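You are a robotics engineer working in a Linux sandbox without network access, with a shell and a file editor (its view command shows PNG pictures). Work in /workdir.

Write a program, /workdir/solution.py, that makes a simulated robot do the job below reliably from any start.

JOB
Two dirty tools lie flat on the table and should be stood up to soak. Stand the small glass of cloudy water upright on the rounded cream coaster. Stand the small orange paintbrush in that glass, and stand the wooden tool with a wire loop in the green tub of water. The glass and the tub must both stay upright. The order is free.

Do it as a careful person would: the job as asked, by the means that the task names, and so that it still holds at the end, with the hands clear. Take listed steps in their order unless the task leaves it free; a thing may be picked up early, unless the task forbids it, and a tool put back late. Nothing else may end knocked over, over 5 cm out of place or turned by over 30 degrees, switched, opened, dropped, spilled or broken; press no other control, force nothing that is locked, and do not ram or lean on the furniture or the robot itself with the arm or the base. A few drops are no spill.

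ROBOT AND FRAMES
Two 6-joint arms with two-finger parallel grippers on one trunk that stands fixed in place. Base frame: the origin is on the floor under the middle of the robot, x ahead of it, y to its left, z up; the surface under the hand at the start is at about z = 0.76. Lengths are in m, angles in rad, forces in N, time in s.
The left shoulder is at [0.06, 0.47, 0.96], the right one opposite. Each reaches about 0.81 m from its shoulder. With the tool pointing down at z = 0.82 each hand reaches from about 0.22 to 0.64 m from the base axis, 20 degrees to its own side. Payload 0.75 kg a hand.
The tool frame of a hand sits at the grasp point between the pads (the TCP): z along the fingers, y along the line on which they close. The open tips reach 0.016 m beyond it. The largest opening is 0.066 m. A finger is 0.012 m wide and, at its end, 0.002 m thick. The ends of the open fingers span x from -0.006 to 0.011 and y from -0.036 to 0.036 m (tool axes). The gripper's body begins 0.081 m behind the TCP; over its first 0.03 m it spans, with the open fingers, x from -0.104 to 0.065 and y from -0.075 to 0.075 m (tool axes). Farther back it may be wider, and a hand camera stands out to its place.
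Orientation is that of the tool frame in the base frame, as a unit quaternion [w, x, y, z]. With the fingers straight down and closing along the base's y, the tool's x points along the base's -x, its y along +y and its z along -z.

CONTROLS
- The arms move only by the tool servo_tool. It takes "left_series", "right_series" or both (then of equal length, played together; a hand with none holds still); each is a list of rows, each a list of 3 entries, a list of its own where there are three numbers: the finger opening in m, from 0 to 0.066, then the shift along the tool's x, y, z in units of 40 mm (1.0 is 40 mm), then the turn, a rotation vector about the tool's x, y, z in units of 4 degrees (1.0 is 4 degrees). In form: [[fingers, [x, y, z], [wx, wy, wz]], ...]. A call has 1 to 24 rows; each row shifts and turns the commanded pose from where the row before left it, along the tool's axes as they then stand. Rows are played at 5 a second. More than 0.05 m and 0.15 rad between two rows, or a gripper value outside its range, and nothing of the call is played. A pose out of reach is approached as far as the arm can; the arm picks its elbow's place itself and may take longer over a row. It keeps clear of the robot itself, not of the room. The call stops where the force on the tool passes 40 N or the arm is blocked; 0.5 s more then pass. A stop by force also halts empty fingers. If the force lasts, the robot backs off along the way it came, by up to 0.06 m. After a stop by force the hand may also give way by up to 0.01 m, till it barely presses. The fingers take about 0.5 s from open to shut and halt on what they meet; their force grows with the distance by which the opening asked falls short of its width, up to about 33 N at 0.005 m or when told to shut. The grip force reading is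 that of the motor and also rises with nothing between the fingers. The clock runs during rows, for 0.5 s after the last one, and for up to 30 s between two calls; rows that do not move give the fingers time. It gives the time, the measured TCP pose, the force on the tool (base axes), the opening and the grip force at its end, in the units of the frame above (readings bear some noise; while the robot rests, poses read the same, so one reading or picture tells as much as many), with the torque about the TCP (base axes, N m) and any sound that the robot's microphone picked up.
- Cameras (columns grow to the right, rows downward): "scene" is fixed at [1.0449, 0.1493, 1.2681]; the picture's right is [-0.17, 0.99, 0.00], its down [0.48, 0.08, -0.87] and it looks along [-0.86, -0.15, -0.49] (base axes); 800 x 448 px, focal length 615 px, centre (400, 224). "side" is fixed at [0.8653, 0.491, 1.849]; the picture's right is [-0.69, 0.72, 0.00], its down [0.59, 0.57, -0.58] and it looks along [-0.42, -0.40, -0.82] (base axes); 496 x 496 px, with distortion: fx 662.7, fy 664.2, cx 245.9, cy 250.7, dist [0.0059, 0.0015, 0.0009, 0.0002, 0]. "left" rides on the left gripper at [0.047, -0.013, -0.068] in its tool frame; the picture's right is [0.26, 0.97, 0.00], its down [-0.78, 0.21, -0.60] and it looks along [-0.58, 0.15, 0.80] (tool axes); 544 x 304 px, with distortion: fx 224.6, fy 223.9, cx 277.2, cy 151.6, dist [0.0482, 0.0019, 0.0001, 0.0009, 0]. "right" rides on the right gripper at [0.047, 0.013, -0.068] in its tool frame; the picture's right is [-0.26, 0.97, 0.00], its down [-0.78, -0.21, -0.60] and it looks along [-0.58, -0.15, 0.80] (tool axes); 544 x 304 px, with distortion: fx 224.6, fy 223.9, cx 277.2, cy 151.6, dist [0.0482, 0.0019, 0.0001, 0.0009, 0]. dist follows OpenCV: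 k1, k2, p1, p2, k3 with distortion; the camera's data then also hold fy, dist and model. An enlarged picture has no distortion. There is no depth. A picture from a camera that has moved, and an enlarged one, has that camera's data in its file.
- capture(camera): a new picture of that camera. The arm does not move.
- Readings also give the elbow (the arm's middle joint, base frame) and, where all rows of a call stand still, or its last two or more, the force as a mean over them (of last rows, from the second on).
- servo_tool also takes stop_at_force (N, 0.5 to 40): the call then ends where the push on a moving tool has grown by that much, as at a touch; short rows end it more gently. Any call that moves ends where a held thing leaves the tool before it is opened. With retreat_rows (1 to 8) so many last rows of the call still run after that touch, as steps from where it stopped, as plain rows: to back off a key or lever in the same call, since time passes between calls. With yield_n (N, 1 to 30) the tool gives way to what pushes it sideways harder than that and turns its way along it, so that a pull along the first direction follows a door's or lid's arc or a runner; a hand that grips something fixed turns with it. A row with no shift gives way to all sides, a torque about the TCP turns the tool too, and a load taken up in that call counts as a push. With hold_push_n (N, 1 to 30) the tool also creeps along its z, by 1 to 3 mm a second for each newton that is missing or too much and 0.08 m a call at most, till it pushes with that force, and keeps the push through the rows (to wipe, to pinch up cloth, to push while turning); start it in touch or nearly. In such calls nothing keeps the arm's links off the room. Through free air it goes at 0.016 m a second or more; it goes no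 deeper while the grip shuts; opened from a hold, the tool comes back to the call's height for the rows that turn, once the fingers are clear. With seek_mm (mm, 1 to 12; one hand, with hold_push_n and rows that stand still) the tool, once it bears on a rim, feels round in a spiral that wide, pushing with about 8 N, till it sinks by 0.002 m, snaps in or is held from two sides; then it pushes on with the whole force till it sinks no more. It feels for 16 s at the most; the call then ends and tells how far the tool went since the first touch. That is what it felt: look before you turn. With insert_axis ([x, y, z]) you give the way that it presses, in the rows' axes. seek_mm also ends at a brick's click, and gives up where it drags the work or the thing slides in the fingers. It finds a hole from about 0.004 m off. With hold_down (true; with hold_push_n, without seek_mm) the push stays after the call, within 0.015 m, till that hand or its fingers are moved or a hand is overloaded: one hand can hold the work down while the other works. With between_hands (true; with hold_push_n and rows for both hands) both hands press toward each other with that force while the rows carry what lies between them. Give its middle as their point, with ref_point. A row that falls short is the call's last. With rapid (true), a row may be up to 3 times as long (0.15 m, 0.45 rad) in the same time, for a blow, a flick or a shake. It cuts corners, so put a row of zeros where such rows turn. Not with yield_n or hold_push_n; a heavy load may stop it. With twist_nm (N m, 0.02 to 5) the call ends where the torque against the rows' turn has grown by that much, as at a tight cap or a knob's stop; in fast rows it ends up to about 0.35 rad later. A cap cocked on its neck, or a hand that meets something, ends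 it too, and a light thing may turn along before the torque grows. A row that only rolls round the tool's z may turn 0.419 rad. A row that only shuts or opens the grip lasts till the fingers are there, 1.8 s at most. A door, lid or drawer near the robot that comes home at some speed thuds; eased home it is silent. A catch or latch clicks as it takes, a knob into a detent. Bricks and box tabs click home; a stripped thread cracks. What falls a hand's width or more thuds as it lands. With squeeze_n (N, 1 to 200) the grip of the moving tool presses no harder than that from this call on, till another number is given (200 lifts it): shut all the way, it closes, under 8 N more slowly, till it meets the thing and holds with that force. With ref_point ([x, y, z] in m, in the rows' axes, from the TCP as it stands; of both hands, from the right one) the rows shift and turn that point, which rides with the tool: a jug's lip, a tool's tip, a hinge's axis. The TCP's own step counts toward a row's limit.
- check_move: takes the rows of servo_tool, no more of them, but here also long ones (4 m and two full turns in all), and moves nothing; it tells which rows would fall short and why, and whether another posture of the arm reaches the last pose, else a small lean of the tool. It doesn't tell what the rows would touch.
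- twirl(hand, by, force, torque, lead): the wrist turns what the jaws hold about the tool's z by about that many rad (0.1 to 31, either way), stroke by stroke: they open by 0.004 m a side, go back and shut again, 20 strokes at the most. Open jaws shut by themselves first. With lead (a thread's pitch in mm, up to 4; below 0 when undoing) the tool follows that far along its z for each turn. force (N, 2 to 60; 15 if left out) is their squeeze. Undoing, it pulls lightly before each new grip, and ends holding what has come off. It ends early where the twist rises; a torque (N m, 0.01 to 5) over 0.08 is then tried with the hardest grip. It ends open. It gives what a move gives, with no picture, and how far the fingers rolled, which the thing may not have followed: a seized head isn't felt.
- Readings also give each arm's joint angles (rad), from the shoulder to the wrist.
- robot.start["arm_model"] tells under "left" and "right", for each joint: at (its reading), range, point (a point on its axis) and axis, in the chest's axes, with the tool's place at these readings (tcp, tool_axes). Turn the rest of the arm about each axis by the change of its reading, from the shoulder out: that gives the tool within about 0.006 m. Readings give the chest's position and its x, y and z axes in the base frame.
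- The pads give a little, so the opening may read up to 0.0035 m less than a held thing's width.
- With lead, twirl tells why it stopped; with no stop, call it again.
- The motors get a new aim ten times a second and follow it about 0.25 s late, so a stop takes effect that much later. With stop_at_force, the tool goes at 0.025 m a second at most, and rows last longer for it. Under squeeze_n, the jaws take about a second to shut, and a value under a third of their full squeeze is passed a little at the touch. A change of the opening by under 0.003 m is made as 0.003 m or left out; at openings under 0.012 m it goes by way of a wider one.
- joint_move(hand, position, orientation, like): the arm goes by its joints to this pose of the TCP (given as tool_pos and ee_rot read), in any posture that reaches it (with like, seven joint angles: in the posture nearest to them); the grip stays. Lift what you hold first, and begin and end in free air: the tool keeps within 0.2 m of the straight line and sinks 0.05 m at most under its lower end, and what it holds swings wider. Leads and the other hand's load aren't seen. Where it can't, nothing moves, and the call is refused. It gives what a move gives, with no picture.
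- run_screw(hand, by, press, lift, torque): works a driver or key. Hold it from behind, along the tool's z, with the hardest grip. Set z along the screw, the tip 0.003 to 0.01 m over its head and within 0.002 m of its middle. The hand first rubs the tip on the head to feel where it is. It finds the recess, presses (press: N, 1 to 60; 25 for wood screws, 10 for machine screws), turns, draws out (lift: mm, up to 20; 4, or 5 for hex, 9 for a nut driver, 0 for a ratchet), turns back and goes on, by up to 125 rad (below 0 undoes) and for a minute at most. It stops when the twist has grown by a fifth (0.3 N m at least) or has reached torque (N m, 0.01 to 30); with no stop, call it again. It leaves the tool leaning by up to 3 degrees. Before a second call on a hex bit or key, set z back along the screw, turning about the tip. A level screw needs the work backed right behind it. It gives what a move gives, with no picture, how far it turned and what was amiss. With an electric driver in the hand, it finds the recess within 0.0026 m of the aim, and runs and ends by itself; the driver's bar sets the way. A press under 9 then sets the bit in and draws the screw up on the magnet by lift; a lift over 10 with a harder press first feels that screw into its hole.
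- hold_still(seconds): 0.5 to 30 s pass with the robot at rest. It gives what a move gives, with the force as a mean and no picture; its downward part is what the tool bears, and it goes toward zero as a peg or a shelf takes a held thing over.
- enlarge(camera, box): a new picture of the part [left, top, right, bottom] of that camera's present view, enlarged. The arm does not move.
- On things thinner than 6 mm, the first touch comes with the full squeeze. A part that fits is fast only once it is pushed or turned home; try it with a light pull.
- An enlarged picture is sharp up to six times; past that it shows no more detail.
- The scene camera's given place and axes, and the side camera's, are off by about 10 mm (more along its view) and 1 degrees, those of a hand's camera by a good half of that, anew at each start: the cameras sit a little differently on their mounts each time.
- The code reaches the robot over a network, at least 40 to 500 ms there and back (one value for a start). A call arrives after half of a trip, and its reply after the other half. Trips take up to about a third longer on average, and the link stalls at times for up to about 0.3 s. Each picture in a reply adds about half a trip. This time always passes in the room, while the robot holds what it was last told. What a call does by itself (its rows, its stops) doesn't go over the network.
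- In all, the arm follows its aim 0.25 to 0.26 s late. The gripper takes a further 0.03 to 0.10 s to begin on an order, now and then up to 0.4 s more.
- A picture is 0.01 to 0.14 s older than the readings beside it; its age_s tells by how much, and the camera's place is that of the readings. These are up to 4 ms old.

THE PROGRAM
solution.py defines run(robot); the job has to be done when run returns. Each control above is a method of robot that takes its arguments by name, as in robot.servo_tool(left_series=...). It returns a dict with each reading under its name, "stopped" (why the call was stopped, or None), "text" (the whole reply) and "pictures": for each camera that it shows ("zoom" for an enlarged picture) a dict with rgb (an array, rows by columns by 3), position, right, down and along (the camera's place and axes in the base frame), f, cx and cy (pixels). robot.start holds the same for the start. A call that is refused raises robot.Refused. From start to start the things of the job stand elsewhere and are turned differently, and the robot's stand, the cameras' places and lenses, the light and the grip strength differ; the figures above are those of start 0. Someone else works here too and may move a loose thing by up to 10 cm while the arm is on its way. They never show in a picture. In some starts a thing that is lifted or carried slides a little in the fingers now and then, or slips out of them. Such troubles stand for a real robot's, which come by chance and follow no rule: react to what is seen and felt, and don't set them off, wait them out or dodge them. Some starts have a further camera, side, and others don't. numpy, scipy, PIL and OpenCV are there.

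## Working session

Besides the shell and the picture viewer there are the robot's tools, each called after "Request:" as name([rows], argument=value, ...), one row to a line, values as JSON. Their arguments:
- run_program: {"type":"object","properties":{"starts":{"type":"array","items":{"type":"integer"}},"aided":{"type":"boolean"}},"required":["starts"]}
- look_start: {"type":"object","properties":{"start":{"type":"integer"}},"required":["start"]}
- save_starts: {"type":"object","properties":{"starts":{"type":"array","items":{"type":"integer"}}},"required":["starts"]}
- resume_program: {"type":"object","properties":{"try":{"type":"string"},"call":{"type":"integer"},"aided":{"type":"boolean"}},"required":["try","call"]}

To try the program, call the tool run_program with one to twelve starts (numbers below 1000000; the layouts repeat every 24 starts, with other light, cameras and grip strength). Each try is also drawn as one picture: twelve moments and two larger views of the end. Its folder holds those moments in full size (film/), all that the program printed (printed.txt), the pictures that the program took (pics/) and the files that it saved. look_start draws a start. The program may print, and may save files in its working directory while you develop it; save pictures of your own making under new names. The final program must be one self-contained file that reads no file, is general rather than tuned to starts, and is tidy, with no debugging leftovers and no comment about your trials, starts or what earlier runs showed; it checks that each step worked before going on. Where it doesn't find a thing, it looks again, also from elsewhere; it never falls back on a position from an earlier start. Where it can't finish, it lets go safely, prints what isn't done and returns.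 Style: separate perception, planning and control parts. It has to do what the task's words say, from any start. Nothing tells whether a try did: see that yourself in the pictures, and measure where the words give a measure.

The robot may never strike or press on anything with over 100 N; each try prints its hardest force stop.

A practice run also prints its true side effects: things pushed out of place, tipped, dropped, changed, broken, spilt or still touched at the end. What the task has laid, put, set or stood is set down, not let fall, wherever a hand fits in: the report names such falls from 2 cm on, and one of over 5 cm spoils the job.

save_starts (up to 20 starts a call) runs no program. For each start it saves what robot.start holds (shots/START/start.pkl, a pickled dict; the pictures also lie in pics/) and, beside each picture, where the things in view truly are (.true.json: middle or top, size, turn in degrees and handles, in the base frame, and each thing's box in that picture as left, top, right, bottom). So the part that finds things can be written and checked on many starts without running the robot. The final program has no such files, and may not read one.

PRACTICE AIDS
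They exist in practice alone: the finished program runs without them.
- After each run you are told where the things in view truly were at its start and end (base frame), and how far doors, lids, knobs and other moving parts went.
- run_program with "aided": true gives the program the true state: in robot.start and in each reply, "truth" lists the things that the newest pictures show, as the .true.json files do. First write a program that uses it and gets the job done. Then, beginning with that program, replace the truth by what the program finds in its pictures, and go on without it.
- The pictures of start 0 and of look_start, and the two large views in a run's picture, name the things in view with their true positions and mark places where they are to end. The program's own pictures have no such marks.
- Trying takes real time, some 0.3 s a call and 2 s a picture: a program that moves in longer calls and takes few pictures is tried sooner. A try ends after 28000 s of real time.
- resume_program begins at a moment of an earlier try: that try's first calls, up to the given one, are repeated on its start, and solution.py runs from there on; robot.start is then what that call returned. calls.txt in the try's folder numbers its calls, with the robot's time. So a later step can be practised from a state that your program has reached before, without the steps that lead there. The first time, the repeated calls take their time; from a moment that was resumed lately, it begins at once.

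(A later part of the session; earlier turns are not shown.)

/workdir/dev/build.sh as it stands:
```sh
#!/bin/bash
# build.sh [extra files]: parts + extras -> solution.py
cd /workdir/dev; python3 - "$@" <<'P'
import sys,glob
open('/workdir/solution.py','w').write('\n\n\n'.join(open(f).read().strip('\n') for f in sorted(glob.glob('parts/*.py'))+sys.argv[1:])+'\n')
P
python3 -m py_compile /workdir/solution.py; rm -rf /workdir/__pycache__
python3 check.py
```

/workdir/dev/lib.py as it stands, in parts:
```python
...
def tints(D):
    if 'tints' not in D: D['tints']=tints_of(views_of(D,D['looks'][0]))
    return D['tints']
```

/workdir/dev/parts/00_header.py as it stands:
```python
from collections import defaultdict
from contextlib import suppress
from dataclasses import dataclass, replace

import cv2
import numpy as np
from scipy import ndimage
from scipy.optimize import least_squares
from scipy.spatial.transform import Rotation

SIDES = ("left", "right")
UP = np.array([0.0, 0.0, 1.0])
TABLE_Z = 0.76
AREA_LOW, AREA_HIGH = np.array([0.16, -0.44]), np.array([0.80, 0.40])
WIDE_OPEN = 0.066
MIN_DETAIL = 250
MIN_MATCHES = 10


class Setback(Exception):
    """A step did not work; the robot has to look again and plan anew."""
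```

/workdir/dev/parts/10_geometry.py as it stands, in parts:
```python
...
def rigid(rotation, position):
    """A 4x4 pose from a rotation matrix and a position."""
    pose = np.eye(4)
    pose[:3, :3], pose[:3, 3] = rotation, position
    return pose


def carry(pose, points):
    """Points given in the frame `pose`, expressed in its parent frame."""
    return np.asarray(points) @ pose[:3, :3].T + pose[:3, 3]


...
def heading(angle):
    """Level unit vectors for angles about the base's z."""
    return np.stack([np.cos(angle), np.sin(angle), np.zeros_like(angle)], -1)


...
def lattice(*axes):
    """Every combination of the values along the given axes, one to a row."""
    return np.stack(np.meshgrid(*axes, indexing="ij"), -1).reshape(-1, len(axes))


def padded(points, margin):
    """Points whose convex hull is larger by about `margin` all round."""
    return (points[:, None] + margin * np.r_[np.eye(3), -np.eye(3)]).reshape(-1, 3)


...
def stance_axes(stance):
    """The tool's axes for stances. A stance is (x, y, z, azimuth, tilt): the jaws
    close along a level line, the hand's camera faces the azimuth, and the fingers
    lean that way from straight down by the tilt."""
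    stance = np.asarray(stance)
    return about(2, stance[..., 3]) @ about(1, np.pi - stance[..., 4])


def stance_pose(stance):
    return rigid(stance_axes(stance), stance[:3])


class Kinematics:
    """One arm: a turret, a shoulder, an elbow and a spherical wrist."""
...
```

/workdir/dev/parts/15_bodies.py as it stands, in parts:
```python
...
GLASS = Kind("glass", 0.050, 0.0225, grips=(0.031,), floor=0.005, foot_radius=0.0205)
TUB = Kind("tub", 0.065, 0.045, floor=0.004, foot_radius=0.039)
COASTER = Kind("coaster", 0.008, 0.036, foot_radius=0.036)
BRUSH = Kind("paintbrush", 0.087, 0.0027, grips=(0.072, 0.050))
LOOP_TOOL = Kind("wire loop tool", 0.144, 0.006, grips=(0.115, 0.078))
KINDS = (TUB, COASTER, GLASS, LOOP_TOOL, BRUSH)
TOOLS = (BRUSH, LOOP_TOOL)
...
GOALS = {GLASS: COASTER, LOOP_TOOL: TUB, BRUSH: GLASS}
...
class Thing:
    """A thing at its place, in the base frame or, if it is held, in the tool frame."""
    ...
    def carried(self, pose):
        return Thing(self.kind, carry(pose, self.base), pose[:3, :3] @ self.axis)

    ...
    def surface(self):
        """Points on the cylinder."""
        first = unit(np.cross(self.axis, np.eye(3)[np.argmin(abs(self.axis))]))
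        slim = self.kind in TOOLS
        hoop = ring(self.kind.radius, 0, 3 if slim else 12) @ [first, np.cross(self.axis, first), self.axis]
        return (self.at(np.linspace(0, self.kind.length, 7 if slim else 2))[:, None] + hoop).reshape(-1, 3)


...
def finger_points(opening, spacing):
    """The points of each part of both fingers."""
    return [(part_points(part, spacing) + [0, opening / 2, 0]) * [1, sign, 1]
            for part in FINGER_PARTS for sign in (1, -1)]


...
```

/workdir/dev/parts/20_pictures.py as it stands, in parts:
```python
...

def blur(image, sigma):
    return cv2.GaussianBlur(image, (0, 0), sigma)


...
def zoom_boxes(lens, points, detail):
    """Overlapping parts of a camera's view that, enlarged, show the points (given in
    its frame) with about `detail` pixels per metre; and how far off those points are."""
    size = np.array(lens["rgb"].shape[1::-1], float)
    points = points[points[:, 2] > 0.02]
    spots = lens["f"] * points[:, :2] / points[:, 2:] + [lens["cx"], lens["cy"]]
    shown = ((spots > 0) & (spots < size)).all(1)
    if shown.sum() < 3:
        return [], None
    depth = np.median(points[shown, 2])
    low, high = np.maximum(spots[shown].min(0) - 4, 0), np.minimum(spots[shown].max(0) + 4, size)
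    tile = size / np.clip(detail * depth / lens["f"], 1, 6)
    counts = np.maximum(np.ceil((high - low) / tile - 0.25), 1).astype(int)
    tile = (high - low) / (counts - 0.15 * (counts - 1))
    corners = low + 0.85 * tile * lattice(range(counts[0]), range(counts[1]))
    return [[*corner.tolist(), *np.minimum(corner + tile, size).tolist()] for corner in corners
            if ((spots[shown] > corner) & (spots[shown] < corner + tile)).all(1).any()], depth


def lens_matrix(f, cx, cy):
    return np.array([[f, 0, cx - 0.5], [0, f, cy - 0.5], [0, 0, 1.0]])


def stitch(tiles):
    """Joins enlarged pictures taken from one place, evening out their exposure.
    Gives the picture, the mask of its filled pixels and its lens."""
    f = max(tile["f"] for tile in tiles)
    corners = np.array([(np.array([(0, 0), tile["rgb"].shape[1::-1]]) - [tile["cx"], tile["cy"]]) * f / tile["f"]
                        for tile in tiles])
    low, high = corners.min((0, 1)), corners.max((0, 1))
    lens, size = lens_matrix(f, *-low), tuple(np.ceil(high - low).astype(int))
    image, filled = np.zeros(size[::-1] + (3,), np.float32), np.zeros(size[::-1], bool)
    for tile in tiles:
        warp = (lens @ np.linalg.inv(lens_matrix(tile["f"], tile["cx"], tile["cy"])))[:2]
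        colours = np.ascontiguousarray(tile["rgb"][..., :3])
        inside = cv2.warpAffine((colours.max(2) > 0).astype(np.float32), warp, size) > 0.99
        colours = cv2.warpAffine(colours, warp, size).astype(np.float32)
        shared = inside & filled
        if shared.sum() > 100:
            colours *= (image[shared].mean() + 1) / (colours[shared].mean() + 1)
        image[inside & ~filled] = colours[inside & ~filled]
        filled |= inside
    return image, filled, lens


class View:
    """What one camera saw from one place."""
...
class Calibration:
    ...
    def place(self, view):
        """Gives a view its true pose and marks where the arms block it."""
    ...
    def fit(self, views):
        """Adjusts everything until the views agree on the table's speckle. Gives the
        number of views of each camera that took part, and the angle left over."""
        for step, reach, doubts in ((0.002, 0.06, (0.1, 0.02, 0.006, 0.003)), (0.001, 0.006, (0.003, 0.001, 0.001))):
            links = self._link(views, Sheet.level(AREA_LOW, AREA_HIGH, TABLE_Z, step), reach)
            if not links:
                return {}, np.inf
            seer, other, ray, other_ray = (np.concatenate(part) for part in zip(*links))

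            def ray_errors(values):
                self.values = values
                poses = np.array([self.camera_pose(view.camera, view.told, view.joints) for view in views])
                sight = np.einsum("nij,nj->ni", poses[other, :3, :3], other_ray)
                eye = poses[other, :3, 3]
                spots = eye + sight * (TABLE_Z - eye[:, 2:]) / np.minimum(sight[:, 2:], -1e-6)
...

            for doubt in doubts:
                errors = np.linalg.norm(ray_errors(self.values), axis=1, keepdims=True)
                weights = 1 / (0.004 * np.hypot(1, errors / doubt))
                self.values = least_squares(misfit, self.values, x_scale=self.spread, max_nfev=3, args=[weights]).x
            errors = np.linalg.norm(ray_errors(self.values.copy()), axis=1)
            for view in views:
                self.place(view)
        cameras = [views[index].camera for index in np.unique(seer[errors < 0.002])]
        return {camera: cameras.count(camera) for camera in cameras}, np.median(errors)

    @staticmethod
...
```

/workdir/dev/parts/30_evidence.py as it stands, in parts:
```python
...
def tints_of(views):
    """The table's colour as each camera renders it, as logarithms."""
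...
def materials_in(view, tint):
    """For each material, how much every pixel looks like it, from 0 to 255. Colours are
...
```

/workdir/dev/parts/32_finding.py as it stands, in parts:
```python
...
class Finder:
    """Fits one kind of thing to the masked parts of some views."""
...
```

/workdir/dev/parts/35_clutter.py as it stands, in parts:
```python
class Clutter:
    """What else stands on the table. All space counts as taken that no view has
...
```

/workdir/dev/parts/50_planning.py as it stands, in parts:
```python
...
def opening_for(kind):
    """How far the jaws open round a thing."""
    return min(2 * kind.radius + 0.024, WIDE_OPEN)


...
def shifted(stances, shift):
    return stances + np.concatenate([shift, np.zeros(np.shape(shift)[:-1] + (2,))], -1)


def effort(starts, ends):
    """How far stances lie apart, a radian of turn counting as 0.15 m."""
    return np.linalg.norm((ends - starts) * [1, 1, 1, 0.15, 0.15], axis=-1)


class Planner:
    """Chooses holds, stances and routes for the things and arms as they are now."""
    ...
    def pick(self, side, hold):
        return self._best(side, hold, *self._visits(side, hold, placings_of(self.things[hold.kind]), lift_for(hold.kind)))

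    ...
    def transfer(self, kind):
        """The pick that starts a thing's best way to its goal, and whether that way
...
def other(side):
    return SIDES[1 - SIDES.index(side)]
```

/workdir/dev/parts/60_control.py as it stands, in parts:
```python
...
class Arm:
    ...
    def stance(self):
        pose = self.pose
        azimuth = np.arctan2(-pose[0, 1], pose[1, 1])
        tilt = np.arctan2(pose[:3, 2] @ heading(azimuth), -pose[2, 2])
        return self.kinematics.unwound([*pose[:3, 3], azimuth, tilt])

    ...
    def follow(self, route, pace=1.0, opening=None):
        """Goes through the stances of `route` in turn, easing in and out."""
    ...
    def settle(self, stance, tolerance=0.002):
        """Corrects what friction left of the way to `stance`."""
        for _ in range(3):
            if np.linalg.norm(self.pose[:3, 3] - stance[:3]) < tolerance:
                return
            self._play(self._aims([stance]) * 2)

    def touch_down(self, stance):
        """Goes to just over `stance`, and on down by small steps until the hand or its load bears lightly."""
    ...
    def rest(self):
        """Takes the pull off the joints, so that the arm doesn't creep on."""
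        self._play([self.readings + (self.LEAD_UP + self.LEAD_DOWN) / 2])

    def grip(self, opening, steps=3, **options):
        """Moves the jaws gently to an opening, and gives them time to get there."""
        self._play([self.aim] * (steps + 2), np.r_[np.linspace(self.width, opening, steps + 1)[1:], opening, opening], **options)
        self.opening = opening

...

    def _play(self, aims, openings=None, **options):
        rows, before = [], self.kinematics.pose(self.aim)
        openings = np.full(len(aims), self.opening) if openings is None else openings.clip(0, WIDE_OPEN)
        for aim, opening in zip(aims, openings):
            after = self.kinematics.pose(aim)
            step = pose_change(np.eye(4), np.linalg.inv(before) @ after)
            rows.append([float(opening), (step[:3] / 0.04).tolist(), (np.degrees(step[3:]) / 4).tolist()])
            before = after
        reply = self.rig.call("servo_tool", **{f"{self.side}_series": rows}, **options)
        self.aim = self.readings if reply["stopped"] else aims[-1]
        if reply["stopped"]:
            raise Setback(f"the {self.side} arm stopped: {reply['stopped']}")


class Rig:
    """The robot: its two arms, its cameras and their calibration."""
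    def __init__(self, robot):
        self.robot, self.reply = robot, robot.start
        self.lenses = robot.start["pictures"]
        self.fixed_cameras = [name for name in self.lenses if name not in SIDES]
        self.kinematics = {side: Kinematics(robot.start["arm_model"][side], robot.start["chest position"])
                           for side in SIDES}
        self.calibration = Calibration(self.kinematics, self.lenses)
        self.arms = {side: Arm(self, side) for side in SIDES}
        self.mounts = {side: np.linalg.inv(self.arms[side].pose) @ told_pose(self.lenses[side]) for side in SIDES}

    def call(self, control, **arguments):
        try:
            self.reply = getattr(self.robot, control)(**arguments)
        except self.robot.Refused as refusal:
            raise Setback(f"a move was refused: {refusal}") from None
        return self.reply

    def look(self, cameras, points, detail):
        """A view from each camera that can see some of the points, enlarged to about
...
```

```bash
cd /workdir/dev && cp -r parts parts_before_wiring && python3 - <<'P'
import re
def sub(f,a,b,n=1):
    s=open(f).read(); assert s.count(a)>=1,(f,a); s=s.replace(a,b) if n==0 else s.replace(a,b,n); open(f,'w').write(s)
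# header
open('parts/00_header.py','w').write('''"""Stands the glass on the coaster, the paintbrush in the glass and the loop tool in the tub.

The robot first looks at the table from many sides. The table's speckle gives it the
errors of its joints and cameras and shows where clutter stands, and models of the five
things are fitted to the pictures. Then it moves one thing at a time: it plans a hold
that suits both the pick and the delivery, looks again before it grips, while it carries
and before it lets go, and checks the whole scene after every move.
"""

from contextlib import suppress
from dataclasses import dataclass, replace

import cv2
import numpy as np
from scipy import ndimage
from scipy.optimize import least_squares
from scipy.spatial.transform import Rotation

SIDES = ("left", "right")
UP = np.array([0.0, 0.0, 1.0])
TABLE_Z = 0.76
AREA_LOW, AREA_HIGH = np.array([0.16, -0.44]), np.array([0.80, 0.40])
WIDE_OPEN = 0.066


class Setback(Exception):
    """A step did not work; the robot has to look again and plan anew."""
''')
sub('parts/20_pictures.py','''def blur(image, sigma):''','''MIN_DETAIL = 250    # pixels per metre at which the speckle still shows
MIN_MATCHES = 10


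def blur(image, sigma):''')
s=open('parts/32_finding.py').read()
s=''.join(l for l in s.splitlines(True) if 'DEBUG' not in l); open('parts/32_finding.py','w').write(s)
sub('parts/10_geometry.py','''def stance_pose(stance):
    return rigid(stance_axes(stance), stance[:3])


''','')
open('parts/38_scene.py','w').write('''class Scene:
    """The things as last seen, which of them have been missed since, and the clutter round them."""

    def __init__(self, views):
        self.tints = tints_of(views)
        self.things, self.lost = {}, set()
        self.update(KINDS, views, anywhere=True)
        self.clutter = Clutter(views, self.things.values())

    def _read(self, views):
        """The views of cameras whose colours are known, with their materials worked out."""
        views = [view for view in views if view.camera in self.tints]
        for view in views:
            view.materials = view.materials or materials_in(view, self.tints[view.camera])
        return views

    def update(self, kinds, views, anywhere=False):
        """Finds things in the views, near their last places or anywhere."""
        for kind in sorted(kinds, key=KINDS.index):
            thing = find(kind, self._read(views), self.things, anywhere) if views else None
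            if thing:
                self.things[kind] = thing
                self.lost.discard(kind)
            else:
                self.lost.add(kind)

    def measure_hold(self, hold, pose, views):
        """How a thing now sits in the hand at `pose`; as before, if the views don't show it."""
        hold = find_in_hand(hold, pose, self._read(views)) or hold
        self.things[hold.kind] = hold.carried(pose)
        return hold

    def is_over_goal(self, kind):
        """Whether a thing, as last seen, stands on or in its goal."""
        thing, goal = self.things[kind], self.things[GOALS[kind]]
        off_middle = np.linalg.norm((thing.base - goal.base)[:2])
        return thing.axis[2] > 0.4 and off_middle < (0.012 if kind is GLASS else goal.kind.radius)

    def is_known(self, kind):
        """Whether a thing and its goal were both found when last looked for."""
        return not self.lost & {kind, GOALS[kind]}

    def left_to_do(self):
        return [kind for kind in GOALS if not (self.is_known(kind) and self.is_over_goal(kind))]
''')
sub('parts/60_control.py','''        reply = self.rig.call("servo_tool", **{f"{self.side}_series": rows}, **options)
''','''        reply = self.rig.reply = self.rig.call("servo_tool", **{f"{self.side}_series": rows})
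''')
sub('parts/60_control.py','def _play(self, aims, openings=None, **options):','def _play(self, aims, openings=None):')
sub('parts/60_control.py','def grip(self, opening, steps=3, **options):','def grip(self, opening, steps):')
sub('parts/60_control.py','opening, opening], **options)','opening, opening])')
sub('parts/60_control.py','''            self.reply = getattr(self.robot, control)(**arguments)
        except self.robot.Refused as refusal:
            raise Setback(f"a move was refused: {refusal}") from None
        return self.reply
''','''            return getattr(self.robot, control)(**arguments)
        except self.robot.Refused as refusal:
            raise Setback(f"a call was refused: {refusal}") from None
''')
sub('parts/60_control.py','''        self.fixed_cameras = [name for name in self.lenses if name not in SIDES]
''','')
P
cat > parts/70_job.py <<'P'
# =============================================================================
# The job
# =============================================================================

def stance_of(side, x, y, z, azimuth, tilt):
    """A stance given for the left arm, in degrees, or its mirror image for the right."""
    mirror = 1 if side == "left" else -1
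    return np.array([x, mirror * y, z, mirror * np.radians(azimuth), np.radians(tilt)])


class Job:
    """Looks, plans and moves one thing at a time until everything is at its goal."""

    # Out of the way, with the camera on the table.
    HOME = (0.33, 0.38, 1.06, -72, 33)
    # Between them, these show all of the table from many sides and turn every joint.
    LOOKOUTS = [(0.28, 0.10, 1.02, 10, -14), (0.41, 0.10, 1.02, 25, -5), (0.50, 0.10, 0.99, -20, 18),
                (0.46, 0.12, 0.98, -120, 12), (0.44, 0.14, 1.00, -175, -15), (0.30, 0.08, 0.99, -85, -8),
                (0.36, 0.20, 0.98, -55, 28)]
    TABLE = lattice(np.linspace(0.2, 0.74, 19), np.linspace(-0.38, 0.32, 24), [TABLE_Z])
    MOST_MOVES = 14

    def __init__(self, robot):
        self.rig = Rig(robot)
        self.arms, self.cameras = self.rig.arms, list(self.rig.lenses)
        self.scene, self.hold = None, None

    def run(self):
        try:
            self.survey()
            for _ in range(self.MOST_MOVES):
                choice = self.choose()
                if choice is None:
                    break
                self.move(*choice)
        except Setback as setback:
            print(f"Giving up: {setback}.")
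        for kind in self.scene.left_to_do() if self.scene else GOALS:
            print(f"Not done: the {kind.name} was not seen standing on or in the {GOALS[kind].name}.")

    def move(self, visit, relayed):
        """Takes one thing a stage toward its goal, and looks at the outcome."""
        try:
            self.take(visit)
            self.leave(visit.side, relayed)
        except Setback as setback:
            print(f"Trying again: {setback}.")
            self.let_go(visit.side)
        self.go_home(visit.side)
        self.check()

    # ----- knowing where things are

    def survey(self):
        """Calibrates the robot on the table and finds the things and the clutter."""
        for side, arm in self.arms.items():
            arm.follow([stance_of(side, *self.HOME)], opening=WIDE_OPEN)
            arm.rest()
        for shift in ([0, 0, 0], [-0.02, 0.02, 0.01], [0.01, -0.02, -0.01]):
            views = self.rig.look([camera for camera in self.rig.lenses if camera not in SIDES], self.TABLE, 1700)
            for side, arm in self.arms.items():
                for lookout in self.LOOKOUTS:
                    arm.follow([shifted(stance_of(side, *lookout), shift)])
                    arm.rest()
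                    views += self.rig.look([side], self.TABLE, 1200)
                arm.follow([stance_of(side, *self.HOME)])
                arm.rest()
            agreeing = self.rig.calibration.fit(views)
            if all(agreeing.count(side) > len(self.LOOKOUTS) / 2 for side in SIDES):
                self.cameras = [camera for camera in self.rig.lenses if camera in agreeing]
                self.scene = Scene([view for view in views if view.camera in self.cameras])
                if not self.scene.lost:
                    return
        if not self.scene:
            raise Setback("the cameras could not be calibrated")

    def glance(self, things):
        """Close views of the places of some things, from every camera."""
        points = padded(np.concatenate([thing.surface() for thing in things]), 0.025)
        return self.rig.look(self.cameras, points, 1800)

    def check(self):
        """Looks whether the things are where they should be, and searches for those that aren't."""
        for kind in sorted(self.scene.things, key=KINDS.index):
            self.scene.update([kind], self.glance([self.scene.things[kind]]))
        self.search(SIDES)

    def search(self, free_sides):
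        """Looks all over the table for what is lost: from where the cameras are, and
        then from the lookouts of the hands that are free."""
        if not self.scene.lost:
            return
        views = self.rig.look(self.cameras, self.TABLE, 1400)
        self.scene.update(self.scene.lost, views, anywhere=True)
        for side in free_sides:
            if self.scene.lost:
                for lookout in self.LOOKOUTS:
                    with suppress(Setback):
                        self.travel(side, stance_of(side, *lookout), WIDE_OPEN)
                        views += self.rig.look([side], self.TABLE, 1200)
                self.go_home(side)
                self.scene.update(self.scene.lost, views, anywhere=True)

    def is_holding(self, side):
        """Whether the jaws stand as wide as the thing that they should hold."""
        return bool(self.hold) and 0.6 * self.hold.kind.radius < self.arms[side].width < 2 * self.hold.kind.radius + 0.005

    def feel(self, side):
        if not self.is_holding(side):
            raise Setback(f"the {self.hold.kind.name} is not in the {side} hand")

    def watch_hold(self, side, kinds=()):
        """Measures how the held thing sits in the hand, and where some other things are."""
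        self.feel(side)
        pose = self.arms[side].pose
        views = self.glance([self.hold.carried(pose)] + [self.scene.things[kind] for kind in kinds])
        self.hold = self.scene.measure_hold(self.hold, pose, views)
        self.scene.update(kinds, views)

    # ----- deciding

    def planner(self):
        stances = {side: arm.stance for side, arm in self.arms.items()}
        return Planner(self.rig.kinematics, self.scene.clutter, self.scene.things, stances)

    def choose(self):
        """The next pick: the glass before the tools, the easier tool first."""
        choices = []
        for kind in filter(self.scene.is_known, self.scene.left_to_do()):
            visit, relayed = self.planner().transfer(kind)
            if visit and kind is GLASS:
                return visit, relayed
            if visit:
                choices.append((visit, relayed))
        return min(choices, key=lambda choice: choice[0].cost, default=None)

    # ----- moving

    def travel(self, side, goal, opening, hold=None):
        arm = self.arms[side]
        route = self.planner().route(side, goal, arm.width if hold else opening, hold)
        if route is None:
            raise Setback(f"no clear way for the {side} arm")
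        arm.follow(route, pace=0.45 if hold and hold.kind is GLASS else 0.9, opening=opening)
        arm.rest()

    def go_home(self, side):
        arm, home = self.arms[side], stance_of(side, *self.HOME)
        route = self.planner().route(side, home, arm.opening)
        arm.follow([shifted(arm.stance, 0.1 * UP), home] if route is None else route)
        arm.grip(WIDE_OPEN, steps=1)
        arm.rest()

    def take(self, visit):
        """Picks a thing up."""
        side, kind, arm = visit.side, visit.hold.kind, self.arms[visit.side]
        self.travel(side, visit.stances[0], opening_for(kind))
        self.scene.update([kind], self.glance([self.scene.things[kind]]))
        visit = self.planner().pick(side, visit.hold)
        if kind in self.scene.lost or not np.isfinite(visit.cost) or effort(arm.stance, visit.stances[0]) > 0.05:
            raise Setback(f"the {kind.name} is not where it was")
        before, at, raised = visit.stances
        arm.follow([before], pace=0.45)
        if kind is GLASS:
            arm.follow([at], pace=0.4)
            arm.settle(at)
        else:
            arm.touch_down(at)
        self.hold = visit.hold
        arm.grip(0.0, steps=6)
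        self.feel(side)
        arm.follow([raised], pace=0.3)
        arm.settle(raised, 0.005)
        self.watch_hold(side)

    def leave(self, side, on_table):
        """Brings the held thing to its goal, or to a stop on the table, and lets go."""
        arm = self.arms[side]
        for _ in range(3):
            above, at, after = self.line_up(side, on_table)
            if self.lower(side, at, on_table):
                self.release(side)
                arm.follow([after], pace=0.4)
                return
            arm.follow([above], pace=0.3)
        raise Setback(f"the {self.hold.kind.name} does not go into its place")

    def line_up(self, side, on_table):
        """Carries the held thing to over its place, as both are seen from there.
        Gives the stances for leaving it."""
        kind, arm = self.hold.kind, self.arms[side]
        for attempt in range(6):
            visit = (self.planner().set_down if on_table else self.planner().delivery)(side, self.hold)
            if not np.isfinite(visit.cost):
                raise Setback(f"no place for the {kind.name}")
            if attempt and effort(arm.stance, visit.stances[0]) < 0.015:
                arm.settle(visit.stances[0])
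                return visit.stances
            self.travel(side, visit.stances[0], 0.0, self.hold)
            self.watch_hold(side, [] if on_table else [GOALS[kind]])
            if not on_table and not self.scene.is_known(kind):
                self.search([other(side)])
                if not self.scene.is_known(kind):
                    raise Setback(f"the {GOALS[kind].name} is not to be seen")
        raise Setback(f"the {kind.name} does not line up with its place")

    def lower(self, side, stance, on_table):
        """Lowers the held thing into its place. Tells whether it may be let go there."""
        kind, arm = self.hold.kind, self.arms[side]
        try:
            if on_table or kind is GLASS:
                arm.touch_down(stance)
                return True
            arm.follow([stance], pace=0.25)
            arm.settle(stance)
        except Setback:
            self.feel(side)
            return False
        self.watch_hold(side, [GOALS[kind]])
        self.search([])
        return self.scene.is_over_goal(kind)

    def release(self, side):
        arm, kind = self.arms[side], self.hold.kind
        self.scene.things[kind], self.hold = self.hold.carried(arm.pose), None
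        arm.grip(opening_for(kind), steps=5)

    def let_go(self, side):
        """Sets down what the hand still holds, if need be right where it is, and draws the open hand back."""
        arm = self.arms[side]
        if self.is_holding(side):
            try:
                arm.follow([shifted(arm.stance, 0.03 * UP)], pace=0.3)
                return self.leave(side, on_table=True)
            except Setback:
                if self.is_holding(side):
                    self.lower_in_place(side)
        if self.hold:
            self.release(side)
        arm.follow([shifted(arm.stance, -Planner.BACK_OFF * arm.pose[:3, 2])], pace=0.5)

    def lower_in_place(self, side):
        arm = self.arms[side]
        lowest = carry(arm.pose, np.concatenate([self.hold.surface(), *finger_points(arm.width, 0.02)]))[:, 2].min()
        with suppress(Setback):
            arm.touch_down(shifted(arm.stance, (TABLE_Z - lowest) * UP))


def run(robot):
    Job(robot).run()
P
python3 - <<'P'
def sub(f,a,b):
    s=open(f).read(); assert s.count(a)==1,(f,a); open(f,'w').write(s.replace(a,b))
f='/workdir/dev/parts/20_pictures.py'
sub(f,'''Gives the
        number of views of each camera that took part, and the angle left over."""''','''Gives the
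        camera of each view that then does."""''')
sub(f,'return {}, np.inf','return []')
sub(f,'''        cameras = [views[index].camera for index in np.unique(seer[errors < 0.002])]
        return {camera: cameras.count(camera) for camera in cameras}, np.median(errors)
''','''        return [views[index].camera for index in np.unique(seer) if np.median(errors[seer == index]) < 0.002]
''')
P
cat > recorder.py <<'P'
import pickle as _pickle, time as _time, traceback as _tb
NAMES={'small glass':GLASS,'round clay coaster':COASTER,'small paintbrush':BRUSH,'wire loop tool':LOOP_TOOL,'clay reclaim tub':TUB}
class REC:
    truth={}; looks=[]; events=[]; n=0; t=0; job=None; trace=[]; fits=[]; on=False
NOTES=[]
def note(*a): NOTES.append('[%d %.0fs] '%(REC.n,REC.t)+' '.join(np.array2string(x,precision=1,suppress_small=True,max_line_width=200) if isinstance(x,np.ndarray) else ('%.2f'%x if isinstance(x,(float,np.floating)) else str(x)) for x in a))
def dump(name,x): _pickle.dump(x,open(name,'wb'))
class Recorder:
    def __init__(s,robot):
        s.robot=robot; s.start=robot.start; s.Refused=robot.Refused; s.see(robot.start)
    def see(s,r):
        for t in r.get('truth',[]):
            old=REC.truth.get(t['name'])
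            held=REC.job and (REC.job.hold and NAMES.get(t['name']) is REC.job.hold.kind)
            if old and 'centre' in t and not held and np.linalg.norm(np.subtract(old['centre'],t['centre']))>0.004: note('MOVED',t['name'],(np.subtract(t['centre'],old['centre']))*1e3,'since',old['n'])
            REC.truth[t['name']]=dict(t,n=REC.n)
            if t['name'] in NAMES: REC.trace.append((REC.n,REC.t,t))
    def __getattr__(s,name):
        def f(**k):
            r=getattr(s.robot,name)(**k); REC.n+=1; REC.t=r.get('time',REC.t); s.see(r)
            if r.get('stopped'): note('STOPPED',r['stopped'])
            if name!='enlarge':
                REC.events.append((REC.n,name,k,{a:b for a,b in r.items() if a not in('pictures','truth')}))
                for a in r:
                    if 'sound' in a or 'heard' in a or 'short' in a: note(a,r[a])
            return r
        return f
_vinit=View.__init__
def _vi(self,camera,tiles,depth,joints,openings):
    _vinit(self,camera,tiles,depth,joints,openings)
    self.raw=dict(depth=depth,camera=camera,told=self.told,joints=joints,openings=openings,pics=[(cv2.imencode('.jpg',t['rgb'][...,2::-1],[1,97,cv2.IMWRITE_JPEG_SAMPLING_FACTOR,cv2.IMWRITE_JPEG_SAMPLING_FACTOR_444])[1],lens_matrix(t['f'],t['cx'],t['cy'])) for t in tiles])
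View.__init__=_vi
def pack(views):
    for v in views: v.raw['pose']=v.pose
    return [v.raw for v in views]
def tup(t): return None if t is None else (t.kind.name,t.base.copy(),t.axis.copy())
def true_thing(kind):
    t=[REC.truth.get(n) for n,k in NAMES.items() if k is kind][0]
    if t is None: return None
    c=np.array(t['centre'])
    if kind in TOOLS:
        el=np.radians(np.arange(0,90,0.25)); ext=np.ptp(t['foot_top_z']); w=t['size'][2]; tilt=np.radians(t['tilt'] if t['tilt']<=90 else 180-t['tilt'])
        roll=np.arccos(np.clip(np.cos(tilt)/np.cos(el),0,1)); model=kind.length*np.sin(el)+(w*np.cos(roll)+t['size'][1]*np.sin(roll))*np.cos(el)
        up=np.sin(el[np.argmin(abs(model-ext)+1e3*(el>tilt+0.01))]); up=0 if up<0.03 else up
        ax=-heading(np.radians(t['yaw']))*np.sqrt(1-up*up)+up*UP
        if not up and c[2]<TABLE_Z+kind.radius+0.002: c[2]=TABLE_Z+kind.radius
        return Thing(kind,c-ax*kind.length/2,ax)
    return Thing(kind,np.r_[c[:2],t['foot_top_z'][0]],UP)
def record(what,views,**k): REC.looks.append(dict(what=what,n=REC.n,views=pack(views),truth=dict(REC.truth),**k))
def ang(a,b): return np.degrees(np.arccos(np.clip(a.axis@b.axis,-1,1)))
_cert=Finder.certainty
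def _c(self,thing):
    c=_cert(self,thing); REC.fits.append((c,thing)); return c
Finder.certainty=_c
_find,_fih=find,find_in_hand
def versus(f):
    t=true_thing(f.kind)
    return ['err',(f.middle-t.middle)*1e3,ang(f,t)] if t else []
def find(kind,views,things,anywhere=False):
    REC.fits=[]; f=_find(kind,views,things,anywhere); last=things.get(kind)
    cert=[c for c,x in REC.fits if x is f][0] if f else max([c for c,x in REC.fits],default=0.)
    record('find',views,kind=kind.name,anywhere=anywhere,things=[tup(x) for x in things.values()],found=tup(f),cert=cert)
    note('L%d'%(len(REC.looks)-1),'wide' if anywhere else 'near',kind.name[:5],'nv',len(views),'cert',cert,*((['shift',(f.middle-last.middle)*1e3] if last else ['at',f.middle*1e3])+versus(f) if f else ['NONE']))
    return f
def find_in_hand(hold,pose,views):
    REC.fits=[]; h=_fih(hold,pose,views); record('hand',views,hold=tup(hold),tool=pose,found=tup(h),cert=REC.fits[-1][0])
    note('L%d'%(len(REC.looks)-1),'hand',hold.kind.name[:5],'nv',len(views),'cert',REC.fits[-1][0],*(['shift',(h.middle-hold.middle)*1e3,ang(h,hold)]+versus(h.carried(pose)) if h else ['NONE']))
    return h
def spy(cls,name,before=None,after=None):
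    old=getattr(cls,name)
    def f(self,*a,**k):
        if before: before(self,*a,**k)
        r=old(self,*a,**k)
        if after: after(self,r,*a,**k)
        return r
    setattr(cls,name,f)
def st(s): return '(%.3f %.3f %.3f %.0f %.0f)'%(*s[:3],*np.degrees(s[3:]))
spy(Calibration,'fit',after=lambda s,r,v:note('fit',{c:r.count(c) for c in r}))
spy(Job,'move',before=lambda s,v,rel:note('MOVE',v.hold.kind.name[:5],v.side,'relayed' if rel else '','cost',v.cost,st(v.stances[1]),'grip %.3f'%(-v.hold.base@v.hold.axis)))
spy(Job,'lower',before=lambda s,side,at,t:note('lower',st(at),'lean',np.degrees(np.arccos((stance_axes(at)@s.hold.axis)[2]))),after=lambda s,r,side,at,t:note('lowered',r,'off',(s.arms[side].stance-at)[:3]*1e3,'fz',s.arms[side].support))
spy(Job,'let_go',before=lambda s,side:note('LET_GO',_tb.format_exc().strip().split('\n')[-1]))
spy(Arm,'grip',after=lambda s,r,o,steps:o==0 and note('gripped w',s.width*1e3,'fz',s.support))
spy(Arm,'touch_down',after=lambda s,r,at:note('touched',(s.stance-at)[:3]*1e3,'fz',s.support))
def run(robot):
    job=None
    try:
        job=REC.job=Job(Recorder(robot)); job.run()
    except Exception: print(_tb.format_exc()[-900:])
    finally:
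        note('end',[(n[6:11],t['tilt']) for n,t in REC.truth.items() if n in NAMES]); open('notes.txt','w').write('\n'.join(NOTES)+'\n')
        dump('data.pkl',dict(looks=REC.looks,start=dict(robot.start),values=job.rig.calibration.values,events=REC.events,trace=REC.trace))
P
./build.sh; ./build.sh recorder.py; df -h /workdir | tail -1; du -sh /workdir/runs
```

```text
unused: ['_time']
/dev/vda        252G  3.2G   79G   4% /
1.6G	/workdir/runs
```

Request:
run_program(starts=[9,10,11,14], aided=true)

```text
start 9: the program ran to its end; ended at 434 s after 426 calls; force stops 0; side effects: none; picture: runs/014_start9/film.png
truly, at the start (base frame, m): small glass middle [0.548, -0.192, 0.785], turned -98.0 degrees; round clay coaster middle [0.328, -0.02, 0.764], turned -117.0 degrees; small paintbrush middle [0.498, -0.269, 0.762], turned 59.0 degrees; wire loop tool middle [0.316, -0.309, 0.766], turned 5.0 degrees; clay reclaim tub middle [0.556, 0.056, 0.793], turned -19.0 degrees; clear plastic film middle [0.388, 0.101, 0.773], its own corners [[0.304, 0.171, 0.76], [0.291, 0.051, 0.76], [0.472, 0.031, 0.76], [0.486, 0.148, 0.76]], 99% lying open; clear parts tray middle [0.386, 0.095, 0.769], turned -90.0 degrees; instruction leaflet middle [0.377, 0.089, 0.76], its own corners [[0.288, 0.147, 0.76], [0.308, 0.009, 0.76], [0.466, 0.032, 0.76], [0.446, 0.17, 0.76]], 100% lying open; lid middle [0.672, 0.109, 0.88], turned -96.0 degrees; used paper towel middle [0.344, 0.297, 0.765], its own corners [[0.296, 0.328, 0.763], [0.341, 0.24, 0.765], [0.392, 0.266, 0.763], [0.347, 0.354, 0.764]], 100% lying open; vitamin bottle middle [0.672, 0.109, 0.823], turned -96.0 degrees; used paper towel middle [0.334, 0.321, 0.77], its own corners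 [[0.289, 0.383, 0.769], [0.352, 0.245, 0.768], [0.379, 0.259, 0.771], [0.316, 0.397, 0.771]], 90% lying open; clay mould tube middle [0.521, 0.295, 0.784], turned -90.0 degrees; wheel speed dial middle [0.412, 0.381, 0.799], turned to 0.0 degrees (shut 0.0, open 180.0); vase shaping guide middle [0.366, 0.367, 0.767], turned -90.0 degrees; cardboard box middle [0.426, 0.386, 0.801], turned -71.0 degrees
truly, at the end (base frame, m): small glass middle [0.33, -0.021, 0.793], turned -99.0 degrees; round clay coaster middle [0.328, -0.02, 0.764], turned -117.0 degrees; small paintbrush middle [0.322, -0.013, 0.81], turned -50.0 degrees; wire loop tool middle [0.575, 0.051, 0.813], turned 158.0 degrees; clay reclaim tub middle [0.556, 0.056, 0.793], turned -19.0 degrees; wheel head middle [0.408, 0.446, 0.841], turned -90.0 degrees; splash pan middle [0.408, 0.446, 0.827], turned -79.0 degrees; wheel speed dial middle [0.412, 0.381, 0.799], turned to 0.0 degrees (shut 0.0, open 180.0); mini pottery wheel middle [0.408, 0.446, 0.796], turned -79.0 degrees; cardboard box middle [0.426, 0.386, 0.801], turned -71.0 degrees; vase shaping guide middle [0.366, 0.367, 0.767], turned -90.0 degrees; used paper towel middle [0.334, 0.321, 0.77], its own corners [[0.289, 0.383, 0.769], [0.352, 0.245, 0.768], [0.379, 0.259, 0.771], [0.316, 0.397, 0.771]], 90% lying open; bowl shaping guide middle [0.381, 0.382, 0.767], turned -90.0 degrees; smeared foil scrap middle [0.291, 0.429, 0.764], its own corners [[0.269, 0.457, 0.763], [0.275, 0.397, 0.763], [0.313, 0.401, 0.763], [0.307, 0.461, 0.763]], 100% lying open; clay comb middle [0.34, 0.444, 0.764], turned -90.0 degrees; used paper towel middle [0.344, 0.297, 0.765], its own corners [[0.296, 0.328, 0.763], [0.341, 0.24, 0.765], [0.392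, 0.266, 0.763], [0.347, 0.354, 0.764]], 100% lying open
truly, parts that move: wheel speed dial turns from 0 (shut) to 180 (open) degrees: 0 at the start, 0 to 0 on the way, 0 at the end; wheel spindle turns from 0 (shut) to 360 (open) degrees: -0 at the start, -0 to -0 on the way, -0 at the end
Trying again: no clear way for the right arm.

start 10: the program ran to its end; ended at 364 s after 374 calls; force stops 0; side effects: none; picture: runs/014_start10/film.png
truly, at the start (base frame, m): small glass middle [0.468, 0.017, 0.785], turned 50.0 degrees; round clay coaster middle [0.352, -0.001, 0.764], turned 115.0 degrees; small paintbrush middle [0.376, -0.086, 0.762], turned -2.0 degrees; wire loop tool middle [0.23, -0.112, 0.766], turned -94.0 degrees; clay reclaim tub middle [0.57, 0.117, 0.793], turned 114.0 degrees; clear plastic film middle [0.338, 0.251, 0.773], its own corners [[0.254, 0.321, 0.76], [0.241, 0.201, 0.76], [0.422, 0.181, 0.76], [0.436, 0.298, 0.76]], 99% lying open; clear parts tray middle [0.336, 0.245, 0.769], turned -90.0 degrees; instruction leaflet middle [0.327, 0.239, 0.76], its own corners [[0.238, 0.297, 0.76], [0.258, 0.159, 0.76], [0.416, 0.182, 0.76], [0.396, 0.32, 0.76]], 100% lying open; lid middle [0.622, 0.259, 0.88], turned -96.0 degrees; vitamin bottle middle [0.622, 0.259, 0.823], turned -96.0 degrees; used paper towel middle [0.294, 0.447, 0.765], its own corners [[0.246, 0.477, 0.763], [0.292, 0.39, 0.765], [0.342, 0.416, 0.763], [0.297, 0.504, 0.764]], 100% lying open; used paper towel middle [0.285, 0.471, 0.77], its own corners [[0.24, 0.533, 0.769], [0.302, 0.395, 0.768], [0.329, 0.409, 0.771], [0.267, 0.547, 0.771]], 90% lying open
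truly, at the end (base frame, m): small glass middle [0.353, -0.007, 0.793], turned 50.0 degrees; round clay coaster middle [0.352, -0.001, 0.764], turned 115.0 degrees; small paintbrush middle [0.347, 0.001, 0.81], turned -54.0 degrees; wire loop tool middle [0.589, 0.122, 0.813], turned -171.0 degrees; clay reclaim tub middle [0.57, 0.117, 0.793], turned 115.0 degrees; wheel speed dial middle [0.362, 0.531, 0.799], turned to 0.0 degrees (shut 0.0, open 180.0); used paper towel middle [0.294, 0.447, 0.765], its own corners [[0.246, 0.477, 0.763], [0.292, 0.39, 0.765], [0.342, 0.416, 0.763], [0.297, 0.504, 0.764]], 100% lying open; wheel head middle [0.358, 0.596, 0.841], turned -90.0 degrees; used paper towel middle [0.285, 0.471, 0.77], its own corners [[0.24, 0.533, 0.769], [0.302, 0.395, 0.768], [0.329, 0.409, 0.771], [0.267, 0.547, 0.771]], 90% lying open; cardboard box middle [0.376, 0.536, 0.801], turned -71.0 degrees; clear plastic film middle [0.338, 0.251, 0.773], its own corners [[0.254, 0.321, 0.76], [0.241, 0.201, 0.76], [0.422, 0.181, 0.76], [0.436, 0.298, 0.76]], 99% lying open; splash pan middle [0.358, 0.596, 0.827], turned -79.0 degrees; vase shaping guide middle [0.316, 0.517, 0.767], turned -90.0 degrees; clear parts tray middle [0.336, 0.245, 0.769], turned -90.0 degrees; bowl shaping guide middle [0.331, 0.531, 0.767], turned -90.0 degrees; instruction leaflet middle [0.327, 0.239, 0.76], its own corners [[0.238, 0.297, 0.76], [0.258, 0.159, 0.76], [0.416, 0.182, 0.76], [0.396, 0.32, 0.76]], 100% lying open
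truly, parts that move: wheel speed dial turns from 0 (shut) to 180 (open) degrees: 0 at the start, 0 to 0 on the way, 0 at the end; tea light carton lid turns from 0 (shut) to 170 (open) degrees: -0 at the start, -0 to -0 on the way, -0 at the end; wheel spindle turns from 0 (shut) to 360 (open) degrees: -0 at the start, -0 to -0 on the way, -0 at the end
Trying again: no place for the wire loop tool.

start 11: the program ran to its end; ended at 347 s after 284 calls; force stops 0; side effects: none; picture: runs/014_start11/film.png
truly, at the start (base frame, m): small glass middle [0.402, 0.047, 0.785], turned 15.0 degrees; round clay coaster middle [0.229, 0.0, 0.764], turned -85.0 degrees; small paintbrush middle [0.525, -0.154, 0.762], turned -158.0 degrees; wire loop tool middle [0.446, -0.114, 0.766], turned 89.0 degrees; clay reclaim tub middle [0.51, 0.075, 0.793], turned -109.0 degrees; clear plastic film middle [0.338, 0.251, 0.773], its own corners [[0.254, 0.321, 0.76], [0.241, 0.201, 0.76], [0.422, 0.181, 0.76], [0.436, 0.298, 0.76]], 99% lying open; clear parts tray middle [0.336, 0.245, 0.769], turned -90.0 degrees; instruction leaflet middle [0.327, 0.239, 0.76], its own corners [[0.238, 0.297, 0.76], [0.258, 0.159, 0.76], [0.416, 0.182, 0.76], [0.396, 0.32, 0.76]], 100% lying open; lid middle [0.622, 0.259, 0.88], turned -96.0 degrees; vitamin bottle middle [0.622, 0.259, 0.823], turned -96.0 degrees; used paper towel middle [0.294, 0.447, 0.765], its own corners [[0.246, 0.478, 0.763], [0.291, 0.39, 0.765], [0.342, 0.416, 0.763], [0.297, 0.504, 0.764]], 100% lying open; clay mould tube middle [0.471, 0.445, 0.784], turned -90.0 degrees; used paper towel middle [0.284, 0.471, 0.77], its own corners [[0.239, 0.533, 0.769], [0.302, 0.395, 0.768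], [0.329, 0.409, 0.771], [0.266, 0.547, 0.771]], 90% lying open; wheel speed dial middle [0.362, 0.531, 0.799], turned to 0.0 degrees (shut 0.0, open 180.0); clay press middle [0.488, 0.471, 0.788], turned -71.0 degrees; vase shaping guide middle [0.316, 0.517, 0.767], turned -90.0 degrees
truly, at the end (base frame, m): small glass middle [0.232, -0.002, 0.793], turned -14.0 degrees; round clay coaster middle [0.229, 0.0, 0.764], turned -84.0 degrees; small paintbrush middle [0.225, 0.006, 0.81], turned -44.0 degrees; wire loop tool middle [0.528, 0.084, 0.814], turned -154.0 degrees; clay reclaim tub middle [0.51, 0.075, 0.793], turned -109.0 degrees; used paper towel middle [0.294, 0.447, 0.765], its own corners [[0.246, 0.478, 0.763], [0.291, 0.39, 0.765], [0.342, 0.416, 0.763], [0.297, 0.504, 0.764]], 100% lying open; wheel speed dial middle [0.362, 0.531, 0.799], turned to 0.0 degrees (shut 0.0, open 180.0); wheel head middle [0.358, 0.596, 0.841], turned -90.0 degrees; used paper towel middle [0.284, 0.471, 0.77], its own corners [[0.239, 0.533, 0.769], [0.302, 0.395, 0.768], [0.329, 0.409, 0.771], [0.266, 0.547, 0.771]], 90% lying open; clear plastic film middle [0.338, 0.251, 0.773], its own corners [[0.254, 0.321, 0.76], [0.241, 0.201, 0.76], [0.422, 0.181, 0.76], [0.436, 0.298, 0.76]], 99% lying open; cardboard box middle [0.376, 0.536, 0.801], turned -71.0 degrees; clay mould tube middle [0.471, 0.445, 0.784], turned -90.0 degrees; splash pan middle [0.358, 0.596, 0.827], turned -79.0 degrees; clear parts tray middle [0.336, 0.245, 0.769], turned -90.0 degrees; vase shaping guide middle [0.316, 0.517, 0.767], turned -90.0 degrees; instruction leaflet middle [0.327, 0.239, 0.76], its own corners [[0.238, 0.297, 0.76], [0.258, 0.159, 0.76], [0.416, 0.182, 0.76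], [0.396, 0.32, 0.76]], 100% lying open
truly, parts that move: wheel speed dial turns from 0 (shut) to 180 (open) degrees: 0 at the start, 0 to 0 on the way, 0 at the end

start 14: the program ran to its end; ended at 297 s after 294 calls; force stops 0; side effects: none; picture: runs/014_start14/film.png
truly, at the start (base frame, m): small glass middle [0.544, -0.002, 0.785], turned -2.0 degrees; round clay coaster middle [0.308, 0.146, 0.764], turned 154.0 degrees; small paintbrush middle [0.526, -0.121, 0.762], turned 34.0 degrees; wire loop tool middle [0.291, -0.072, 0.766], turned 155.0 degrees; clay reclaim tub middle [0.482, 0.166, 0.793], turned -24.0 degrees; clear plastic film middle [0.338, 0.301, 0.773], its own corners [[0.254, 0.371, 0.76], [0.241, 0.251, 0.76], [0.422, 0.231, 0.76], [0.436, 0.348, 0.76]], 99% lying open; clear parts tray middle [0.336, 0.295, 0.769], turned -90.0 degrees; instruction leaflet middle [0.327, 0.289, 0.76], its own corners [[0.238, 0.347, 0.76], [0.258, 0.209, 0.76], [0.416, 0.232, 0.76], [0.396, 0.37, 0.76]], 100% lying open; lid middle [0.622, 0.309, 0.88], turned -96.0 degrees; vitamin bottle middle [0.622, 0.309, 0.823], turned -96.0 degrees; clay mould tube middle [0.471, 0.495, 0.784], turned -90.0 degrees; used paper towel middle [0.294, 0.497, 0.765], its own corners [[0.246, 0.527, 0.763], [0.292, 0.44, 0.765], [0.342, 0.466, 0.763], [0.297, 0.554, 0.764]], 100% lying open; used paper towel middle [0.285, 0.521, 0.77], its own corners [[0.24, 0.583, 0.769], [0.302, 0.445, 0.768], [0.329, 0.459, 0.771], [0.267, 0.597, 0.771]], 90% lying open; sticky note pad middle [0.701, 0.31, 0.784], turned -95.0 degrees; clay press middle [0.488, 0.521, 0.788], turned -71.0 degrees; torn foil strip middle [0.544, 0.562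, 0.832], turned -90.0 degrees
truly, at the end (base frame, m): small glass middle [0.316, 0.142, 0.793], turned 43.0 degrees; round clay coaster middle [0.308, 0.146, 0.764], turned 154.0 degrees; small paintbrush middle [0.313, 0.151, 0.81], turned -77.0 degrees; wire loop tool middle [0.493, 0.182, 0.813], turned -132.0 degrees; clay reclaim tub middle [0.482, 0.166, 0.793], turned -24.0 degrees; clear plastic film middle [0.338, 0.301, 0.773], its own corners [[0.254, 0.371, 0.76], [0.241, 0.251, 0.76], [0.422, 0.231, 0.76], [0.436, 0.348, 0.76]], 99% lying open; clear parts tray middle [0.336, 0.295, 0.769], turned -90.0 degrees; instruction leaflet middle [0.327, 0.289, 0.76], its own corners [[0.238, 0.347, 0.76], [0.258, 0.209, 0.76], [0.416, 0.232, 0.76], [0.396, 0.37, 0.76]], 100% lying open; used paper towel middle [0.294, 0.497, 0.765], its own corners [[0.246, 0.527, 0.763], [0.292, 0.44, 0.765], [0.342, 0.466, 0.763], [0.297, 0.554, 0.764]], 100% lying open; used paper towel middle [0.285, 0.521, 0.77], its own corners [[0.24, 0.583, 0.769], [0.302, 0.445, 0.768], [0.329, 0.459, 0.771], [0.267, 0.597, 0.771]], 90% lying open; clay mould tube middle [0.471, 0.495, 0.784], turned -90.0 degrees; wheel speed dial middle [0.362, 0.581, 0.799], turned to 0.0 degrees (shut 0.0, open 180.0); lid middle [0.622, 0.309, 0.88], turned -96.0 degrees; cardboard box middle [0.376, 0.586, 0.801], turned -71.0 degrees; wheel head middle [0.358, 0.646, 0.841], turned -90.0 degrees; vase shaping guide middle [0.316, 0.567, 0.767], turned -90.0 degrees
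truly, parts that move: wheel speed dial turns from 0 (shut) to 180 (open) degrees: 0 at the start, 0 to 0 on the way, 0 at the end; tea light carton lid turns from 0 (shut) to 170 (open) degrees: -0 at the start, -0 to -0 on the way, -0 at the end
```

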